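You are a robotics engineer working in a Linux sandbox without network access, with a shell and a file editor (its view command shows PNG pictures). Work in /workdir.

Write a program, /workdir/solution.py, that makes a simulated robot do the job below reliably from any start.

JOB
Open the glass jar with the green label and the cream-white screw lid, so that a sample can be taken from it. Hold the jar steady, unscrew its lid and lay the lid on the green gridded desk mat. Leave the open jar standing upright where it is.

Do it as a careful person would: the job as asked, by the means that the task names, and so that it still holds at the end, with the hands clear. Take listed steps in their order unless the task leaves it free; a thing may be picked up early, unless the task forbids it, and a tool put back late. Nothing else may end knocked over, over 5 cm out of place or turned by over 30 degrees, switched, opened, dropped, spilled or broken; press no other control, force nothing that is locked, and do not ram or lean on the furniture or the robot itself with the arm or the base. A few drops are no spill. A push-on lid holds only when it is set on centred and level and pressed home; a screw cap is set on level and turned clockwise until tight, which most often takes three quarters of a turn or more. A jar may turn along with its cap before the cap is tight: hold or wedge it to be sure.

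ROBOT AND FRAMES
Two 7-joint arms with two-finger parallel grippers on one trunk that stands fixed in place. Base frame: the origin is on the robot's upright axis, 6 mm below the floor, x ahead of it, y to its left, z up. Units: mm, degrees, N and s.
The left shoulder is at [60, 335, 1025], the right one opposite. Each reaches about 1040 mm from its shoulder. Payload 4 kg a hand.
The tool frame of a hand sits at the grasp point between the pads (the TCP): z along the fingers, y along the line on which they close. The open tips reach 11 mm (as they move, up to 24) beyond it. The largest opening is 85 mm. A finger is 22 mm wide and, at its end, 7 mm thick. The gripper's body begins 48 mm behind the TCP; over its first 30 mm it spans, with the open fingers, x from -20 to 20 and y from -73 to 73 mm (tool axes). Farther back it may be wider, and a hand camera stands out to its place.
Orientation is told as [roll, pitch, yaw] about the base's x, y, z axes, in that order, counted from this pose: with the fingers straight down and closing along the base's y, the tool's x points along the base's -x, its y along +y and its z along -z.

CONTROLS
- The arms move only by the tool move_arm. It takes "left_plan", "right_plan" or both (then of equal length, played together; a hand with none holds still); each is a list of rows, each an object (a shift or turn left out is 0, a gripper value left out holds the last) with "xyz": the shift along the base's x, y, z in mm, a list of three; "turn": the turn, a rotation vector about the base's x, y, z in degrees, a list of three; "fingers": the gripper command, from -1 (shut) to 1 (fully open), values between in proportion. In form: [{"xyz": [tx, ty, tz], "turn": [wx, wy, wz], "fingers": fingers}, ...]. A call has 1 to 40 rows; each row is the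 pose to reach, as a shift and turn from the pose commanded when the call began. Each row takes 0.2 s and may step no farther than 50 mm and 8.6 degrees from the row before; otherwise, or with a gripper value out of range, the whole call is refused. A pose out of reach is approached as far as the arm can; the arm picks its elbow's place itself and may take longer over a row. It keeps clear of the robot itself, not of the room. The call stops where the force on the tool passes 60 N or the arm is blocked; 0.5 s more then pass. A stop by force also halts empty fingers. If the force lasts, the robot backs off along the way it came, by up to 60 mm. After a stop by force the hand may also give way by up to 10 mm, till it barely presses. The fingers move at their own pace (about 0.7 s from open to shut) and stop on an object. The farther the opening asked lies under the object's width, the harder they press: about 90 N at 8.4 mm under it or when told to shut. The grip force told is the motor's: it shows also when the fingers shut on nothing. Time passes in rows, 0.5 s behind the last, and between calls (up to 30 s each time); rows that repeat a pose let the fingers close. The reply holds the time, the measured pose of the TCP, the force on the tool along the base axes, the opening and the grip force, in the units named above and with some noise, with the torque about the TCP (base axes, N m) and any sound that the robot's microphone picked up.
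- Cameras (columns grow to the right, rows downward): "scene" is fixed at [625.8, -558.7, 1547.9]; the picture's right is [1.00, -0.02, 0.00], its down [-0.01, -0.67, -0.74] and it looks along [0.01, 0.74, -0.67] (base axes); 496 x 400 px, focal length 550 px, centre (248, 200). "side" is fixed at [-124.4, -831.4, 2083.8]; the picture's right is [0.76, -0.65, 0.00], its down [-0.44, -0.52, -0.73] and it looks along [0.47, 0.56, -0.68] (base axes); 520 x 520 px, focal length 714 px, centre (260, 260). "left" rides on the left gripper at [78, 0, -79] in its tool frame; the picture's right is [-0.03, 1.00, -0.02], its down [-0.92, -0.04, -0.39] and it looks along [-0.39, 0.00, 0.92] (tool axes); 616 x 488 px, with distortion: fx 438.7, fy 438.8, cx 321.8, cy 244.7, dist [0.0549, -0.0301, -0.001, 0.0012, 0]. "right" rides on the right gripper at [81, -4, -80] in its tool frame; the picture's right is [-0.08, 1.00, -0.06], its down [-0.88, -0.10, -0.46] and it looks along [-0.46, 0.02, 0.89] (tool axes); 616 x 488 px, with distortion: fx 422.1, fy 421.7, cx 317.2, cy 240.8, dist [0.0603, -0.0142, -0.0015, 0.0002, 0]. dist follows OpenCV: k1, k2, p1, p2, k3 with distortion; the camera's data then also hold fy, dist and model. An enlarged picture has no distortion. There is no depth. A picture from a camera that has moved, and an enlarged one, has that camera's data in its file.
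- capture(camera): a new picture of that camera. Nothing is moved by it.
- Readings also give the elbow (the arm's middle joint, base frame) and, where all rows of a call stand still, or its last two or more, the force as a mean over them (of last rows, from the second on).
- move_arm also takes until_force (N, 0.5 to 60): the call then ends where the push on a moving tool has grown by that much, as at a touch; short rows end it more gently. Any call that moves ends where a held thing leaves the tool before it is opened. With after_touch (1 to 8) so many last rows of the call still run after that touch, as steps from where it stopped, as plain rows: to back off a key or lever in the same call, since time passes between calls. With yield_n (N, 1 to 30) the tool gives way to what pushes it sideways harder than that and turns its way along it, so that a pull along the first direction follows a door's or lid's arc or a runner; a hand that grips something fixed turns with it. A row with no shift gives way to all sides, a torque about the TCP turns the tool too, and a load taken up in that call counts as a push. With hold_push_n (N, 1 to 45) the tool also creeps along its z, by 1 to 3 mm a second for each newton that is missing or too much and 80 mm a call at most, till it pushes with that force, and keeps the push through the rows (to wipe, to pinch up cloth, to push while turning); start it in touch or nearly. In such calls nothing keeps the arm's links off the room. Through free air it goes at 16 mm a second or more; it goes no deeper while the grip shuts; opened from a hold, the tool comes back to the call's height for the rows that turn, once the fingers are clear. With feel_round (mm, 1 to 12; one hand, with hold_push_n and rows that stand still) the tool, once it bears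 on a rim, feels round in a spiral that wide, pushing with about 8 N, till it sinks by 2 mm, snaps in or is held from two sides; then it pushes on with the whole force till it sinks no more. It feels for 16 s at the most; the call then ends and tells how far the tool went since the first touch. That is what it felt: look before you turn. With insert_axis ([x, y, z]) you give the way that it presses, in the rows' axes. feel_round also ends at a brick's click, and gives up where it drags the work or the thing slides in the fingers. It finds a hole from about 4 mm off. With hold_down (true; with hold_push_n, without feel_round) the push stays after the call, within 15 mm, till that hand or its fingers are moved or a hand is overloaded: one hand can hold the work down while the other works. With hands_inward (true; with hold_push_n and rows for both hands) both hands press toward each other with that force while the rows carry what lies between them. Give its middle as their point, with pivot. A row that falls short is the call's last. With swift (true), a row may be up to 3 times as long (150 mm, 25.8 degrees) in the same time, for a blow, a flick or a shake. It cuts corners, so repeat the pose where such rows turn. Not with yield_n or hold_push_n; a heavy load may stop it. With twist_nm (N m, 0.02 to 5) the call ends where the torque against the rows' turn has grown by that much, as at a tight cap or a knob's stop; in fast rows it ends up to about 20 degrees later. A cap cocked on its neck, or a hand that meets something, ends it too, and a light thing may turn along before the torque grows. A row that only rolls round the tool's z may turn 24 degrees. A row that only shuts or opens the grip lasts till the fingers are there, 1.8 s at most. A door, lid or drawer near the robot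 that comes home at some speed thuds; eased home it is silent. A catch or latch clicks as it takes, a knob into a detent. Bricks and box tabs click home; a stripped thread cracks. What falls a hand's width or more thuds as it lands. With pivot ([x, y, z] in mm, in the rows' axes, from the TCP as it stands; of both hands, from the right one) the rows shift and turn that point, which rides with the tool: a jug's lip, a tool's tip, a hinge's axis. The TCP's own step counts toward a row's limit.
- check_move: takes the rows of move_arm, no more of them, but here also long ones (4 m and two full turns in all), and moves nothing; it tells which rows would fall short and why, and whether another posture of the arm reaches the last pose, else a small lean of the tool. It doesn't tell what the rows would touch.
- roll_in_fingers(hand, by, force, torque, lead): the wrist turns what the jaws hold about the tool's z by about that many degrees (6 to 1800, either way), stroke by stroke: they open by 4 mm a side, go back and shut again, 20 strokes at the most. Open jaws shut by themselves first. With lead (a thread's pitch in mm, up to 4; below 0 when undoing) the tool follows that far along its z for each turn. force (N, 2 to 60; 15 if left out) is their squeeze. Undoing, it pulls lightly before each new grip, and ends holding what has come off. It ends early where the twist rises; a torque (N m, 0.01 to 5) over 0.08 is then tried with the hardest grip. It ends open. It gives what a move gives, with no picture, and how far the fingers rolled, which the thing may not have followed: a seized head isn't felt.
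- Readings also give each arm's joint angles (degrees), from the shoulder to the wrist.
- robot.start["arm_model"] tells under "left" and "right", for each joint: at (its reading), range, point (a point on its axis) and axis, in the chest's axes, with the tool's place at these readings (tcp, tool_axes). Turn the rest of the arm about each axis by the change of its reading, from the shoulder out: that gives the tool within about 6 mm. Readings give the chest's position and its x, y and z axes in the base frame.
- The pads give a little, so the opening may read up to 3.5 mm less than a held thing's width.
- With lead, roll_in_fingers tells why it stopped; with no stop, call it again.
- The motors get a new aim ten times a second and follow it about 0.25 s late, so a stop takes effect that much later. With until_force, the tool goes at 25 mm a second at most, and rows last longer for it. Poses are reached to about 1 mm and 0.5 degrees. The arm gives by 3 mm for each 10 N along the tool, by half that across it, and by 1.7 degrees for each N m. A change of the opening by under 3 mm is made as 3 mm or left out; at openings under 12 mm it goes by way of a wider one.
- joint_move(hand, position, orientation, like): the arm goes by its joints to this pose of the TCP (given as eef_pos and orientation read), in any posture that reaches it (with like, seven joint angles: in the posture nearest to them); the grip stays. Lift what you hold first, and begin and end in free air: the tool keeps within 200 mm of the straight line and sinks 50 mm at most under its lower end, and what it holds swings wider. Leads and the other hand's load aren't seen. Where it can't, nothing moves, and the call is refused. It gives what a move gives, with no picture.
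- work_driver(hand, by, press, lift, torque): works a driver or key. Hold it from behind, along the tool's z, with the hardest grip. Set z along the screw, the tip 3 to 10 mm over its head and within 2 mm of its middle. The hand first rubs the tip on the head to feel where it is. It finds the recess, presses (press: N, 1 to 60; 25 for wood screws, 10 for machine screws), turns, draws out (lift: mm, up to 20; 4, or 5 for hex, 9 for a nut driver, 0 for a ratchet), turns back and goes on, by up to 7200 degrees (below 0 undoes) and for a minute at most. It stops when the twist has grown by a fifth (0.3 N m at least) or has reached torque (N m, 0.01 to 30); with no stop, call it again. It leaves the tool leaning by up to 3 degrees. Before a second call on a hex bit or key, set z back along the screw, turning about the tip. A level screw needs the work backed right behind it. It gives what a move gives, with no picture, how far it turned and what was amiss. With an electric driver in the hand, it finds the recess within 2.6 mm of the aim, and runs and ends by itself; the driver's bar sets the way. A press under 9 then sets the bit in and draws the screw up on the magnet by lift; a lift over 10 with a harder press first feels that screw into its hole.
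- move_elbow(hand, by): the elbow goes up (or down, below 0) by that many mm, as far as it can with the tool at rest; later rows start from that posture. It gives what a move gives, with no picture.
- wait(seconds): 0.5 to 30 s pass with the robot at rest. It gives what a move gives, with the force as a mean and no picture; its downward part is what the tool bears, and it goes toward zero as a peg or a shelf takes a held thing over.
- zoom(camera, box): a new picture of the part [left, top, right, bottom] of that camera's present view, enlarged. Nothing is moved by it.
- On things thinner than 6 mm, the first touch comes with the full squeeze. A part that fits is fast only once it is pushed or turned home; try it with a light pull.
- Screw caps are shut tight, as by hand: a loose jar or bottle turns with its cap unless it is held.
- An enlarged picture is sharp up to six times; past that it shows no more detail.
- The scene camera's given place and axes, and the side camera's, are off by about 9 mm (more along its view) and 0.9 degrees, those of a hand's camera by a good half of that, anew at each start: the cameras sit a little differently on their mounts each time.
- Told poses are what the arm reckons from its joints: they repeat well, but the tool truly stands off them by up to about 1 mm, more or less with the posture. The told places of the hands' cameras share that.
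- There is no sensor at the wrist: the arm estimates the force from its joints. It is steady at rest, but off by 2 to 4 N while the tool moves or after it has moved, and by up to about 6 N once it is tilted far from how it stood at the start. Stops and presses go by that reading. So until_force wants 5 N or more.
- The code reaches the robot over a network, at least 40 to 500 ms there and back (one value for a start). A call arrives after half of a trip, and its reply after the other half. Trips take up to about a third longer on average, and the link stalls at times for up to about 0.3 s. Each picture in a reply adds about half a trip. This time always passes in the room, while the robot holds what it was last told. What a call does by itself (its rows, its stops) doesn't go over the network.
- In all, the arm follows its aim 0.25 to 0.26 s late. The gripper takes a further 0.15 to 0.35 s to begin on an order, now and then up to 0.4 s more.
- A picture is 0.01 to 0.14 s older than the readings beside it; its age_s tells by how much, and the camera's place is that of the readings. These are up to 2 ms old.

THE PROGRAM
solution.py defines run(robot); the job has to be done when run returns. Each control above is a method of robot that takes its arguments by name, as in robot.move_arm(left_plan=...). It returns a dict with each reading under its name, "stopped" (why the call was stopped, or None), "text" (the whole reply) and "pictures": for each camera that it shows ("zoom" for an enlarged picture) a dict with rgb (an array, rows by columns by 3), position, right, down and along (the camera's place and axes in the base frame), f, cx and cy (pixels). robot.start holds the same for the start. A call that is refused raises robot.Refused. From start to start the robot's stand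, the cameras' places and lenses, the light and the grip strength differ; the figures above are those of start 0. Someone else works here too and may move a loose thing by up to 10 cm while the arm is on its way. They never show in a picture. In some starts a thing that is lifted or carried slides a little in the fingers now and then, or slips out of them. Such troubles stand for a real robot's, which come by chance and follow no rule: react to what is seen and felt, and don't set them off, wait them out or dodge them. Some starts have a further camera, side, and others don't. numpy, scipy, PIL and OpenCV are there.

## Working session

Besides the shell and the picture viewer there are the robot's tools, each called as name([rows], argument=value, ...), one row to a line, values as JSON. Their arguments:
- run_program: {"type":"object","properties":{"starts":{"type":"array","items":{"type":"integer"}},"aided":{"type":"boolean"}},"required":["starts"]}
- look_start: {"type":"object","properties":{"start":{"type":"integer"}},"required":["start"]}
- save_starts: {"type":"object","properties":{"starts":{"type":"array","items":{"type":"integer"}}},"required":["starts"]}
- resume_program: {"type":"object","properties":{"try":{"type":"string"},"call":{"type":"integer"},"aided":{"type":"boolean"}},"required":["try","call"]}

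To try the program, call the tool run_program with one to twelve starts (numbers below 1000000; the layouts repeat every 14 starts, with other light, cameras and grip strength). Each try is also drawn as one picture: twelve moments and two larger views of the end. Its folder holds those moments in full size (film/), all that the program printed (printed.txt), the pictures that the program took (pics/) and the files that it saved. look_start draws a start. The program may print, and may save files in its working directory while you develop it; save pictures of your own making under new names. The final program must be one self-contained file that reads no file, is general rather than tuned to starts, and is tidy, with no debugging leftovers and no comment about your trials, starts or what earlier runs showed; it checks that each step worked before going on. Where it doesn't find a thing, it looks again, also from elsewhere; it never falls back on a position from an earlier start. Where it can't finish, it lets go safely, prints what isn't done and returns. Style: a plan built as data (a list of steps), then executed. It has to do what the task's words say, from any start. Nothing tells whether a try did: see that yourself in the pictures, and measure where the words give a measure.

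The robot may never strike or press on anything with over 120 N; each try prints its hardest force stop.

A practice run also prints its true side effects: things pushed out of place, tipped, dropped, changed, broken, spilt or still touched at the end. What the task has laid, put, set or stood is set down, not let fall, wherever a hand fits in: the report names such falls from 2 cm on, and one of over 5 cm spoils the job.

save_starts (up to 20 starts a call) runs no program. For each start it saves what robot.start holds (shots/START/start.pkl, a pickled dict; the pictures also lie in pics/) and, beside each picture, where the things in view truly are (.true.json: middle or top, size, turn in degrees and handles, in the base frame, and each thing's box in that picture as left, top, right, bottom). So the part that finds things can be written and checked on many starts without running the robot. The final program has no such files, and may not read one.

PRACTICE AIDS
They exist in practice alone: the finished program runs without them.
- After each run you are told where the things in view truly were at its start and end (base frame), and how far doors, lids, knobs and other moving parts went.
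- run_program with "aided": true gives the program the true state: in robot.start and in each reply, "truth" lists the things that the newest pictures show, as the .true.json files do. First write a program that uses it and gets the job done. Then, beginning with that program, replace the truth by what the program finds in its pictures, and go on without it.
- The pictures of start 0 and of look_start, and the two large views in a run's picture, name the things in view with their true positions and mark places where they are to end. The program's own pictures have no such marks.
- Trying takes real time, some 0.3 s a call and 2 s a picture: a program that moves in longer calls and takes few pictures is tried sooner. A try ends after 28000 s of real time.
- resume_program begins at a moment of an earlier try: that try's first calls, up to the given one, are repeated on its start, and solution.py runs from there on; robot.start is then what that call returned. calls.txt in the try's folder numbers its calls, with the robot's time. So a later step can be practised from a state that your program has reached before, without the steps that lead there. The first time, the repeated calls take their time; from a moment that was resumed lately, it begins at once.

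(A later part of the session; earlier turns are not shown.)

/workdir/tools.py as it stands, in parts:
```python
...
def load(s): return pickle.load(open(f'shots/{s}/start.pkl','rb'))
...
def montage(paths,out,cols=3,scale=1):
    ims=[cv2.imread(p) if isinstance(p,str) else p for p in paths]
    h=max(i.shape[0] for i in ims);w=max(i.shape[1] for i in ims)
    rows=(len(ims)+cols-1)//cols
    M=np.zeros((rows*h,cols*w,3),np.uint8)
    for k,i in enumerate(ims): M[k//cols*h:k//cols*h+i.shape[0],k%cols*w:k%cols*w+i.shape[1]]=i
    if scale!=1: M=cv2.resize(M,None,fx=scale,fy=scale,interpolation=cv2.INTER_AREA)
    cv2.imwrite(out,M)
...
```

View /workdir/runs/007_start32/film.png

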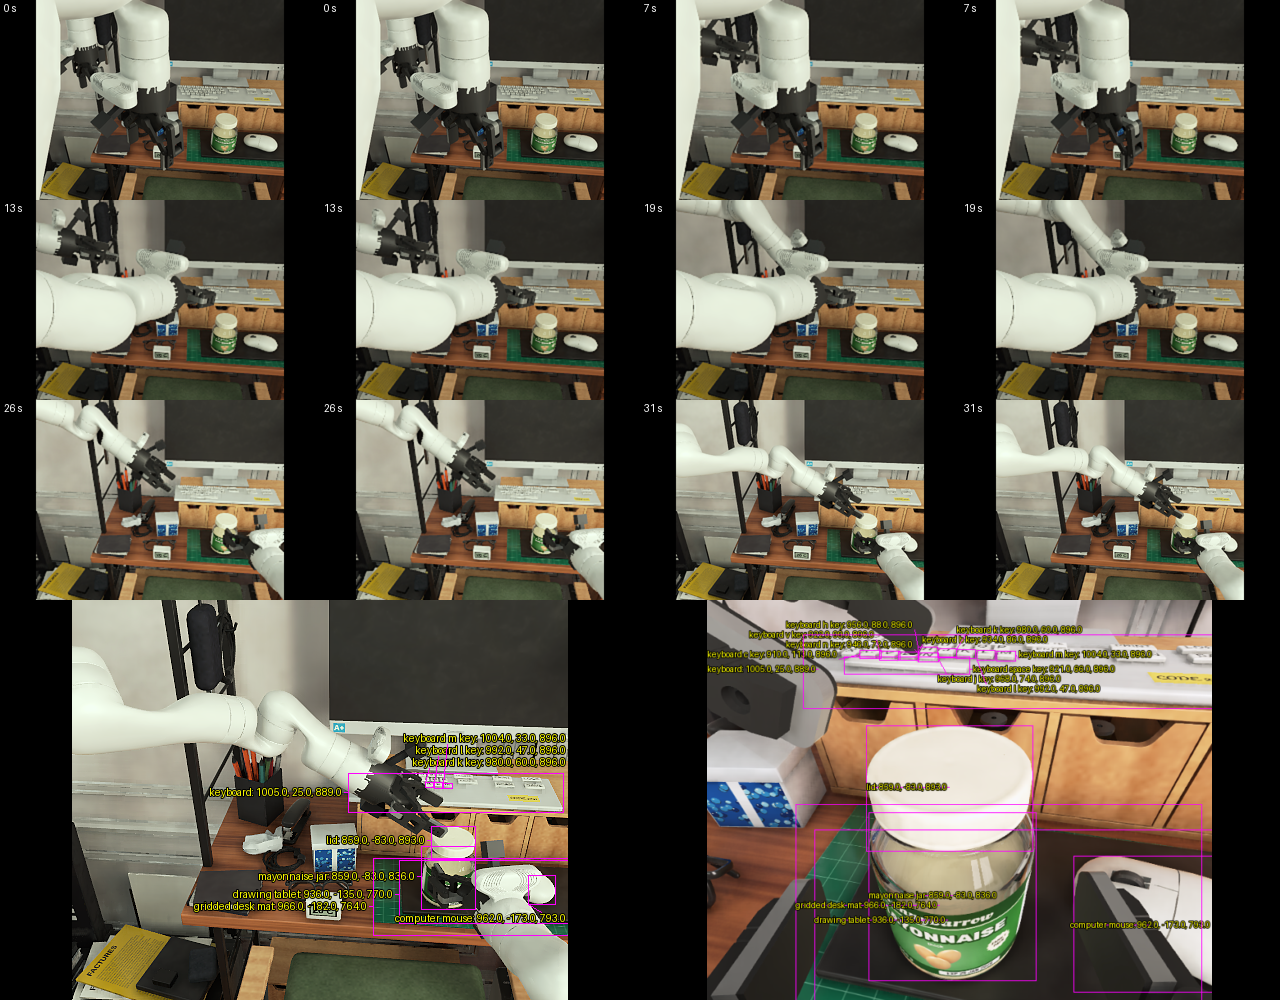

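View /workdir/pics/m.png

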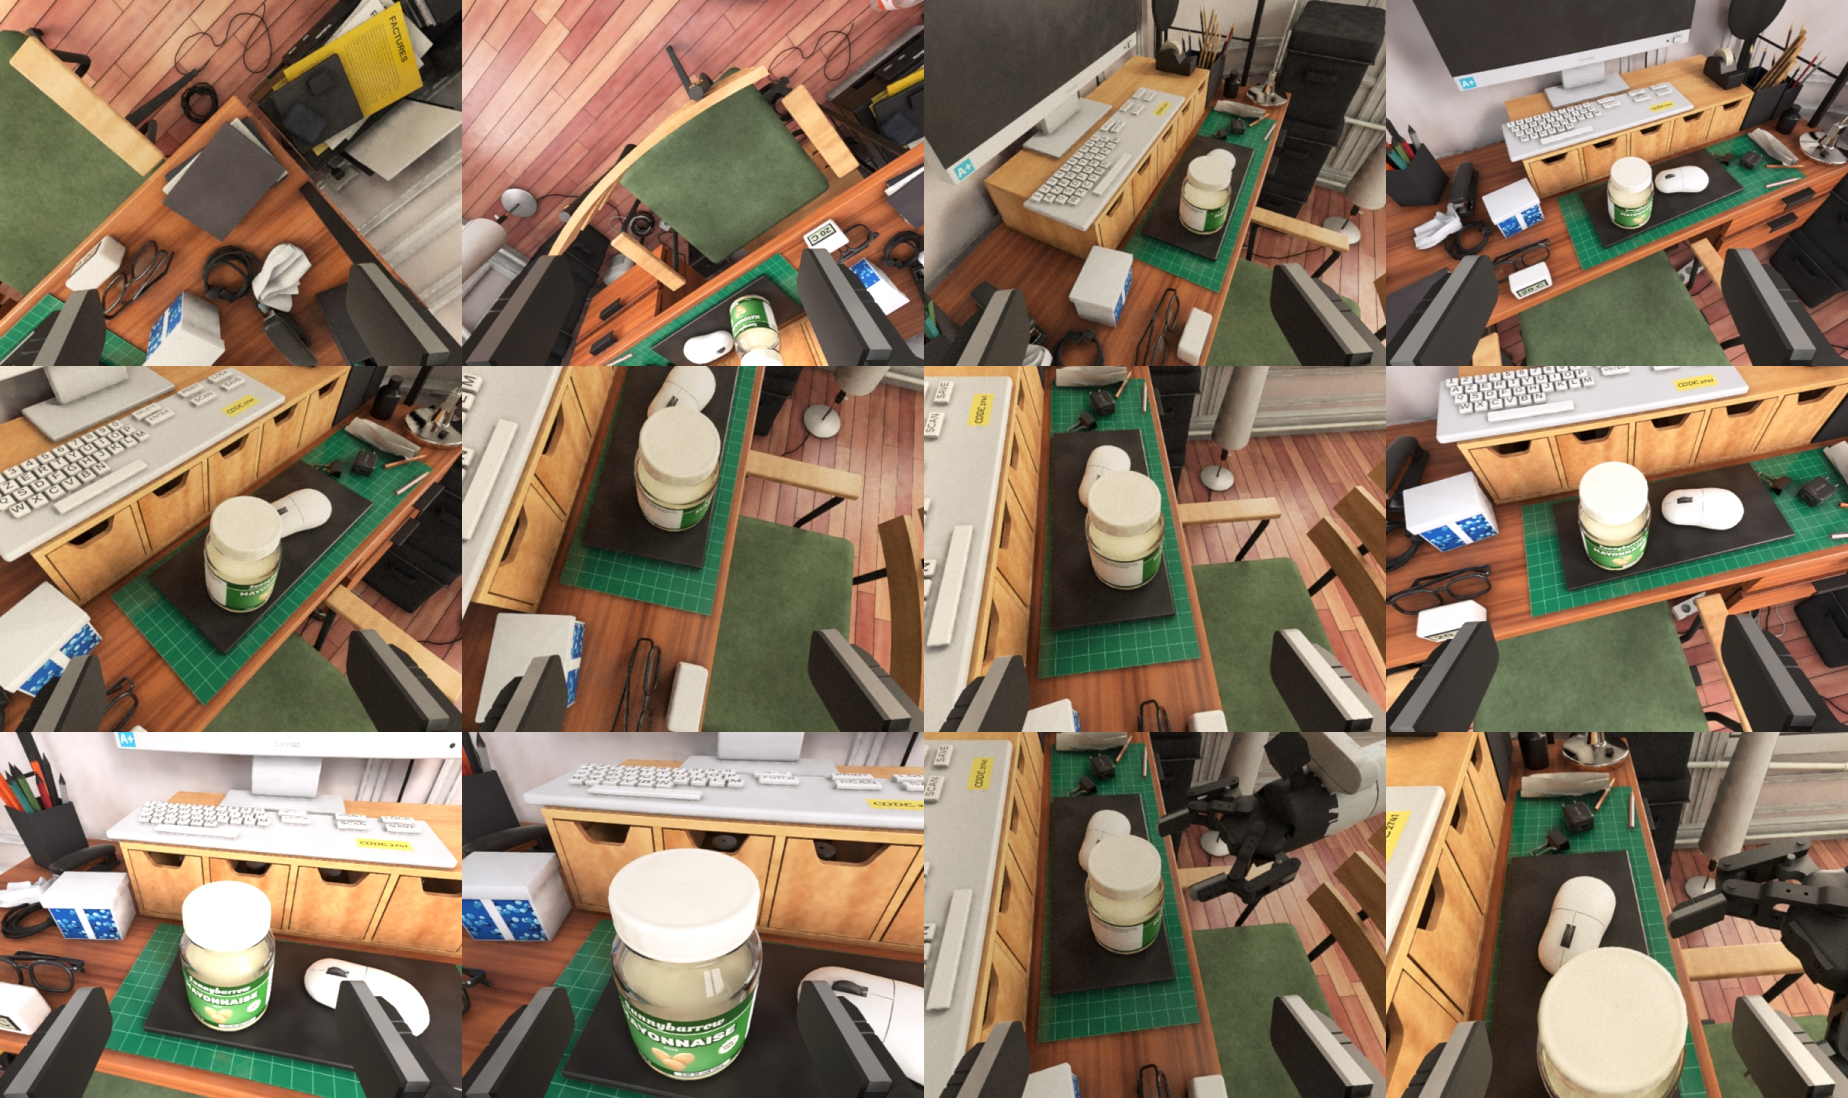

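```bash
cd /workdir; ls; cat base.py; echo ------; cat exp.py; echo ------; cat tools.py; echo -----; cat kin.py
```

```text
base.py
exp.py
kin.py
ov.py
pics
runs
shots
solution.py
start0
tools.py
import numpy as np, pickle, cv2
from scipy.spatial.transform import Rotation as Rot
np.set_printoptions(suppress=True)
UP=np.array([0,0,1.])
DOWN_POSE=np.diag([-1.,1,-1])
def heading(a): a=np.radians(a); return np.array([np.cos(a),np.sin(a),0])
def tool_axes(head,dip,roll=0):
    return Rot.from_euler('ZY',[head,dip-90],degrees=True).as_matrix()@DOWN_POSE@Rot.from_euler('z',roll,degrees=True).as_matrix()
class Arm:
    def __init__(s,robot,side):
        s.robot=robot;s.side=side;s.read(robot.start);s.p,s.R=s.pos,s.axes
    def read(s,r):
        g=lambda k:r[s.side+'_'+k]
        s.pos=np.array(g('eef_pos'));s.axes=Rot.from_euler('xyz',g('orientation'),degrees=True).as_matrix()@DOWN_POSE
        s.force=np.array(g('ft_force'));s.torque=np.array(g('wrist_torque'));s.width=g('width');s.grip=g('grip_force');s.q=g('joint angles');s.elbow=g('elbow')
    def play(s,poses,fingers=None,tag='',**kw):
        for i in range(0,len(poses),40):
            part=poses[i:i+40]
            rows=[{'xyz':(p-s.p).tolist(),'turn':Rot.from_matrix(R@s.R.T).as_rotvec(degrees=True).tolist()} for p,R in part]
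            if fingers is not None:
                for r in rows:r['fingers']=fingers
            r=s.robot.move_arm(**{s.side+'_plan':rows},**kw);s.read(r)
            extra={k:v for k,v in r.items() if not k.startswith(('left_','right_','chest','left joints','right joints')) and k not in('text','truth','pictures','t') and v}
            o='left' if s.side=='right' else 'right'
            print(f"{r['t']:6.1f} {s.side[0]} {tag:8s} p{s.pos} e{(s.pos-part[-1][0]).round(1)} r{Rot.from_matrix(s.axes@part[-1][1].T).as_rotvec(degrees=True).round(1)} F{s.force} T{s.torque} w{s.width} g{s.grip} | oF{r[o+'_ft_force']} oTz{r[o+'_wrist_torque'][2]} ow{r[o+'_width']}",extra or '')
            if r['stopped']:
                s.p,s.R=s.pos,s.axes;return r
            s.p,s.R=part[-1]
        return r
    def move(s,*way,mm=30,deg=7,**kw):
        poses=[];p0,R0=s.p,s.R
        for p,R in way:
            w=Rot.from_matrix(R@R0.T).as_rotvec()
            n=max(1,int(np.ceil(max(np.linalg.norm(p-p0)/mm,np.degrees(np.linalg.norm(w))/deg))))
            poses+=[(p0+(p-p0)*k/n,Rot.from_rotvec(w*k/n).as_matrix()@R0) for k in range(1,n+1)]
            p0,R0=p,R
        return s.play(poses,**kw)
    def fingers(s,w,**kw): return s.play([(s.p,s.R)],fingers=float(np.clip(w/42.5-1,-1,1)),tag=f'grip{w:.0f}',**kw)
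def zoom_at(robot,cam,P,half):
    p=robot.start['pictures'][cam] if cam in robot.start['pictures'] else robot.capture(camera=cam)['pictures'][cam]
    d=np.asarray(P,float)-p['position']; z=d@p['along']
    u,v=p['cx']+p['f']*(d@p['right'])/z, p['cy']+p['f']*(d@p['down'])/z;h=p['f']*half/z
    H,W=p['rgb'].shape[:2]
    return robot.zoom(camera=cam,box=[max(0,int(u-h)),max(0,int(v-h)),min(W,int(u+h)),min(H,int(v+h))])
def true_jar(r):
    return [t for t in r['truth'] if t['name']=='mayonnaise jar'][0]
------
import io,contextlib
def run(robot):
    log=io.StringIO();out=[];seen={};notes=[]
    with contextlib.redirect_stdout(log):
        L,R=Arm(robot,'left'),Arm(robot,'right')
        def note(r,tag):
            for t in r['truth']:
                if t['name'] in('pocket notebook','colour pencil','felt pen','crumpled tissue'):continue
                o=seen.get(t['name'])
                if o and np.linalg.norm(np.subtract(o['centre'],t['centre']))>3: notes.append((tag,t['name'],o['centre'],t['centre'],o.get('yaw'),t.get('yaw')))
                seen[t['name']]=t
        def shot(a,tag,r=None):
            r=r or robot.capture(camera=a.side);note(r,tag)
            out.append(dict(side=a.side,tag=tag,pic=r['pictures'][a.side],pos=a.pos,axes=a.axes,truth=dict(seen),q=a.q,elbow=a.elbow))
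        def jar():
            j=seen['mayonnaise jar'];z0,z1=j['foot_top_z'];c=np.r_[j['centre'][:2],z0]
            return c+UP*(z1-z0+3),c+UP*.6*(z1-z0+3),np.degrees(np.arctan2(c[1]-335,c[0]-60)),np.degrees(np.arctan2(c[1]+335,c[0]-60))+36
        shot(L,'start',robot.start);shot(R,'start',robot.start)
        for a,s in((L,1),(R,-1)):
            p0=a.p;p1=np.array([570,s*150,1160.])
            a.move(*[(p0+(p1-p0)*t,tool_axes(-s*18*t,90-68*t,-s*180*t)) for t in np.linspace(0,1,27)[1:]],deg=8.4)
        shot(L,'wide');shot(R,'wide')
        top,hold,aL,aR=jar()
        A=tool_axes(aL+35,35,180);L.move((top-A[:,2]*190,A));shot(L,'v1')
        top,hold,aL,aR=jar()
        A=tool_axes(aL,55,180);L.move((top-heading(aL)*130+UP*110,A));shot(L,'v2')
        top,hold,aL,aR=jar()
        A=tool_axes(aL-22,35,180);L.move((top-A[:,2]*170,A));shot(L,'v3')
        top,hold,aL,aR=jar()
        A=tool_axes(aR-25,35,180);R.move((top-A[:,2]*220,A));shot(R,'v1')
        top,hold,aL,aR=jar()
        RR=tool_axes(aR,12,180);R.move((hold-heading(aR)*130+UP*100,RR));shot(R,'v2')
        top,hold,aL,aR=jar()
        R.move((hold-heading(aR)*65+UP*35,RR));shot(R,'v3');shot(L,'v4')
        top,hold,aL,aR=jar()
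        A=tool_axes(aL-22,30,180);L.move((top+UP*45-heading(aL-22)*30,A));shot(L,'v5')
        pickle.dump(out,open('d.pkl','wb'))
    print(notes,[l[-200:] for l in log.getvalue().split('\n') if '{' in l])
------
import pickle,json,numpy as np,cv2
def load(s): return pickle.load(open(f'shots/{s}/start.pkl','rb'))
def loadpic(path):
    p=json.load(open(path[:-4]+'.json'))
    for k in('position','right','down','along'): p[k]=np.array(p[k],float)
    p['rgb']=cv2.imread(path)[...,::-1].copy(); return p
def K(p): return np.array([[p['f'],0,p['cx']],[0,p.get('fy',p['f']),p['cy']],[0,0,1.]])
def Rm(p): return np.array([p['right'],p['down'],p['along']],float)
def ray(p,uv):
    n=cv2.undistortPoints(np.array([[uv]],float),K(p),np.array(p.get('dist',np.zeros(5)),float))[0,0]
    d=Rm(p).T@np.r_[n,1]; return d/np.linalg.norm(d)
def tri(*obs):
    A=np.zeros((3,3));b=np.zeros(3)
    for p,uv in obs:
        d=ray(p,uv);M=np.eye(3)-np.outer(d,d);A+=M;b+=M@p['position']
    X=np.linalg.solve(A,b)
    return X.round(),[round(np.linalg.norm(np.cross(X-p['position'],ray(p,uv)))) for p,uv in obs]
def onz(p,uv,z):
    d=ray(p,uv);return (p['position']+d*(z-p['position'][2])/d[2]).round()
def montage(paths,out,cols=3,scale=1):
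    ims=[cv2.imread(p) if isinstance(p,str) else p for p in paths]
    h=max(i.shape[0] for i in ims);w=max(i.shape[1] for i in ims)
    rows=(len(ims)+cols-1)//cols
    M=np.zeros((rows*h,cols*w,3),np.uint8)
    for k,i in enumerate(ims): M[k//cols*h:k//cols*h+i.shape[0],k%cols*w:k%cols*w+i.shape[1]]=i
    if scale!=1: M=cv2.resize(M,None,fx=scale,fy=scale,interpolation=cv2.INTER_AREA)
    cv2.imwrite(out,M)
import glob
def truth(s):
    th={}
    for f in glob.glob(f'shots/{s}/pics/*.true.json'):
        for t in json.load(open(f))['things']: th[t['name']]=t
    return th
def proj(p,X):
    X=np.asarray(X,float);c=(X-p['position'])@Rm(p).T
    x=c[...,0]/c[...,2];y=c[...,1]/c[...,2]
    k1,k2,p1,p2,k3=p.get('dist',np.zeros(5));r2=x*x+y*y;g=1+k1*r2+k2*r2*r2+k3*r2**3
    xd=x*g+2*p1*x*y+p2*(r2+2*x*x);yd=y*g+p1*(r2+2*y*y)+2*p2*x*y
    return np.stack([p['cx']+p['f']*xd,p['cy']+p.get('fy',p['f'])*yd],-1)
-----
from tools import *
from base import tool_axes,heading,UP
from scipy.spatial.transform import Rotation as Rot
from scipy.optimize import least_squares
from scipy.spatial import cKDTree
AM=load(0)['arm_model'];CH=np.array([0,0,1024.7])
def fk(side,q):
    m=AM[side];R=np.eye(3);t=np.zeros(3);pts=[]
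    for a,p,qi,q0 in zip(m['axis'],m['point'],q,m['at']):
        p=np.array(p);pts.append(R@p+t+CH)
        Ri=Rot.from_rotvec(np.array(a)*np.radians(qi-q0)).as_matrix()
        t=R@(p-Ri@p)+t;R=R@Ri
    return R@np.array(m['tcp'])+t+CH,R@np.array(m['tool_axes']).T,pts
def ik(side,p,R,q0,q3=None):
    def f(q):
        pp,RR,_=fk(side,q)
        r=np.r_[pp-p,5*Rot.from_matrix(RR@R.T).as_rotvec(degrees=True),.01*(q-q0)]
        return r if q3 is None else np.r_[r,q[2]-q3]
    s=least_squares(f,np.array(q0,float));return s.x,np.abs(s.fun[:6]).max()
def box(x,y,z,st=4):
    g=np.meshgrid(*[np.linspace(a,b,int(abs(b-a)/st)+2) for a,b in(x,y,z)]);return np.stack(g,-1).reshape(-1,3)
def bar(a,b,r,xh):
    a=np.array(a,float);b=np.array(b,float);n=np.array([a[1]-b[1],b[0]-a[0]]);n/=np.linalg.norm(n)
    P=[a+(b-a)*t+n*s for t in np.linspace(0,1,int(np.linalg.norm(b-a)/3)+2) for s in(-r,0,r)]+[e+r*np.array([np.cos(t),np.sin(t)]) for e in(a,b) for t in np.arange(0,6.28,.5)]
    return np.array([[x,*p] for p in P for x in np.linspace(-xh,xh,7)])
def hand(w):
    h=w/2;dz=(85-w)*.37
    f=np.vstack([box((-11,11),(h,h+7),(-26+dz,11+dz)),box((-9,9),(h,h+13),(-26+dz,5+dz)),bar((h+8,-30+dz),(h+26,-37+dz),6,14),bar((h+26,-37+dz),(62,-85+dz),6,14),bar((h+8,-30+dz),(13,-72),7,19.5)])
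    b=box((-38,38),(-38,38),(-310,-98),5);b=b[np.hypot(b[:,0],b[:,1])<39]
    c=box((-13,13),(-13,13),(-24,0))@Rot.from_euler('y',-25,degrees=True).as_matrix().T+[76,0,-84]
    return np.vstack([f,f*[1,-1,1],b,box((-15,15),(-25,25),(-98,-47)),box((-15,15),(-42,42),(-98,-70)),box((-54,-30),(-20,20),(-118,-82)),c,box((30,78),(-46,46),(-165,-138))])
```

```bash
cd /workdir; ls runs; ls runs/007_start20 runs/007_start20/pics runs/006_start5 runs/006_start5/pics; ls shots/0 shots/0/pics; cat shots/0/pics/*scene.true.json | head -80
```

```text
002_start5
003_start0
003_start13
003_start5
004_start3
004_start5
005_start5
006_start13
006_start5
007_start20
007_start21
007_start24
007_start26
007_start29
007_start30
007_start31
007_start32
runs/006_start5:
calls.txt
film
film.png
pics
printed.txt
solution.py

runs/006_start5/pics:
000_left.json
000_left.png
000_right.json
000_right.png
000_scene.json
000_scene.png
000_side.json
000_side.png
005_left.json
005_left.png
008_right.json
008_right.png
013_right.json
013_right.png
014_left.json
014_left.png
016_right.json
016_right.png
017_left.json
017_left.png
018_side.json
018_side.png
022_left.json
022_left.png
023_right.json
023_right.png
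024_side.json
024_side.png
027_right.json
027_right.png
028_zoom.json
028_zoom.png
030_zoom.json
030_zoom.png
032_left.json
032_left.png
056_left.json
056_left.png
080_left.json
080_left.png
097_left.json
097_left.png
099_right.json
099_right.png

runs/007_start20:
calls.txt
d.pkl
film
film.png
pics
printed.txt
solution.py

runs/007_start20/pics:
000_left.json
000_left.png
000_right.json
000_right.png
000_scene.json
000_scene.png
000_side.json
000_side.png
005_left.json
005_left.png
006_right.json
006_right.png
008_left.json
008_left.png
011_left.json
011_left.png
013_left.json
013_left.png
016_right.json
016_right.png
018_right.json
018_right.png
020_right.json
020_right.png
022_left.json
022_left.png
024_left.json
024_left.png
shots/0:
pics
start.pkl

shots/0/pics:
000_left.json
000_left.png
000_left.true.json
000_right.json
000_right.png
000_right.true.json
000_scene.json
000_scene.png
000_scene.true.json
000_side.json
000_side.png
000_side.true.json
{"time_s": 0.0, "things": [{"name": "mayonnaise jar", "centre": [859.0, -45.0, 836.0], "size": [86.0, 86.0, 122.0], "yaw": -49.0, "tilt": 0, "foot_top_z": [775.0, 897.0], "box": [357, 274, 417, 340]}, {"name": "key case", "centre": [654.0, 345.0, 1194.0], "size": [38.0, 67.0, 300.0], "yaw": -49.0, "tilt": 0, "foot_top_z": [1044.0, 1344.0], "box": [233, 0, 269, 67]}, {"name": "pocket notebook", "centre": [575.0, 232.0, 788.0], "size": [111.0, 79.0, 9.0], "yaw": -41.0, "tilt": 0, "foot_top_z": [783.0, 792.0], "box": [183, 183, 249, 231]}, {"name": "pocket notebook", "centre": [573.0, 235.0, 778.0], "size": [111.0, 79.0, 9.0], "yaw": -49.0, "tilt": 0, "foot_top_z": [774.0, 783.0], "box": [190, 211, 248, 234]}, {"name": "coiled headphone lead", "centre": [738.0, 418.0, 1146.0], "size": [126.0, 126.0, 21.0], "yaw": -49.0, "tilt":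 89, "foot_top_z": [1083.0, 1210.0], "box": [269, 0, 314, 27]}, {"name": "pocket notebook", "centre": [570.0, 238.0, 769.0], "size": [111.0, 79.0, 9.0], "yaw": -57.0, "tilt": 0, "foot_top_z": [764.0, 774.0], "box": [192, 213, 245, 236]}, {"name": "cord sample ring", "centre": [550.0, 380.0, 1506.0], "size": [59.0, 82.0, 405.0], "yaw": -48.0, "tilt": 1, "foot_top_z": [1303.0, 1709.0]}, {"name": "desk thermometer", "centre": [672.0, 64.0, 786.0], "size": [59.0, 30.0, 43.0], "yaw": -39.0, "tilt": 0, "foot_top_z": [764.0, 807.0], "box": [251, 251, 286, 288]}, {"name": "crumpled tissue", "centre": [698.0, 271.0, 792.0], "corners": [[673.0, 333.0, 773.0], [647.0, 323.0, 786.0], [714.0, 208.0, 806.0], [748.0, 224.0, 806.0]], "top_z": 827.0, "own_corners": [[651.0, 327.0, 797.0], [671.0, 303.0, 772.0], [735.0, 216.0, 785.0], [708.0, 210.0, 816.0]], "lies_open": 0.27, "box": [250, 172, 301, 212]}, {"name": "folded glasses", "centre": [699.0, 121.0, 783.0], "size": [138.0, 49.0, 37.0], "yaw": -44.0, "tilt": 0, "foot_top_z": [764.0, 801.0], "box": [251, 227, 310, 273]}]}
```

```bash
cd /workdir; cat > mk.py <<'E'
from tools import *
import sys
s=sys.argv[1]
D=pickle.load(open(f'runs/007_start{s}/d.pkl','rb'))
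ims=[]
for d in D:
    im=d['pic']['rgb'][...,::-1].copy();cv2.putText(im,d['side']+' '+d['tag'],(5,20),0,.7,(0,0,255),2);ims.append(im)
montage(ims,'pics/m.png',cols=4,scale=.8)
E
python mk.py 20; python - <<'E'
from tools import *
montage([f'shots/{s}/pics/000_scene.png' for s in range(12)],'pics/m2.png',cols=4)
E
```

```text
(no output)
```

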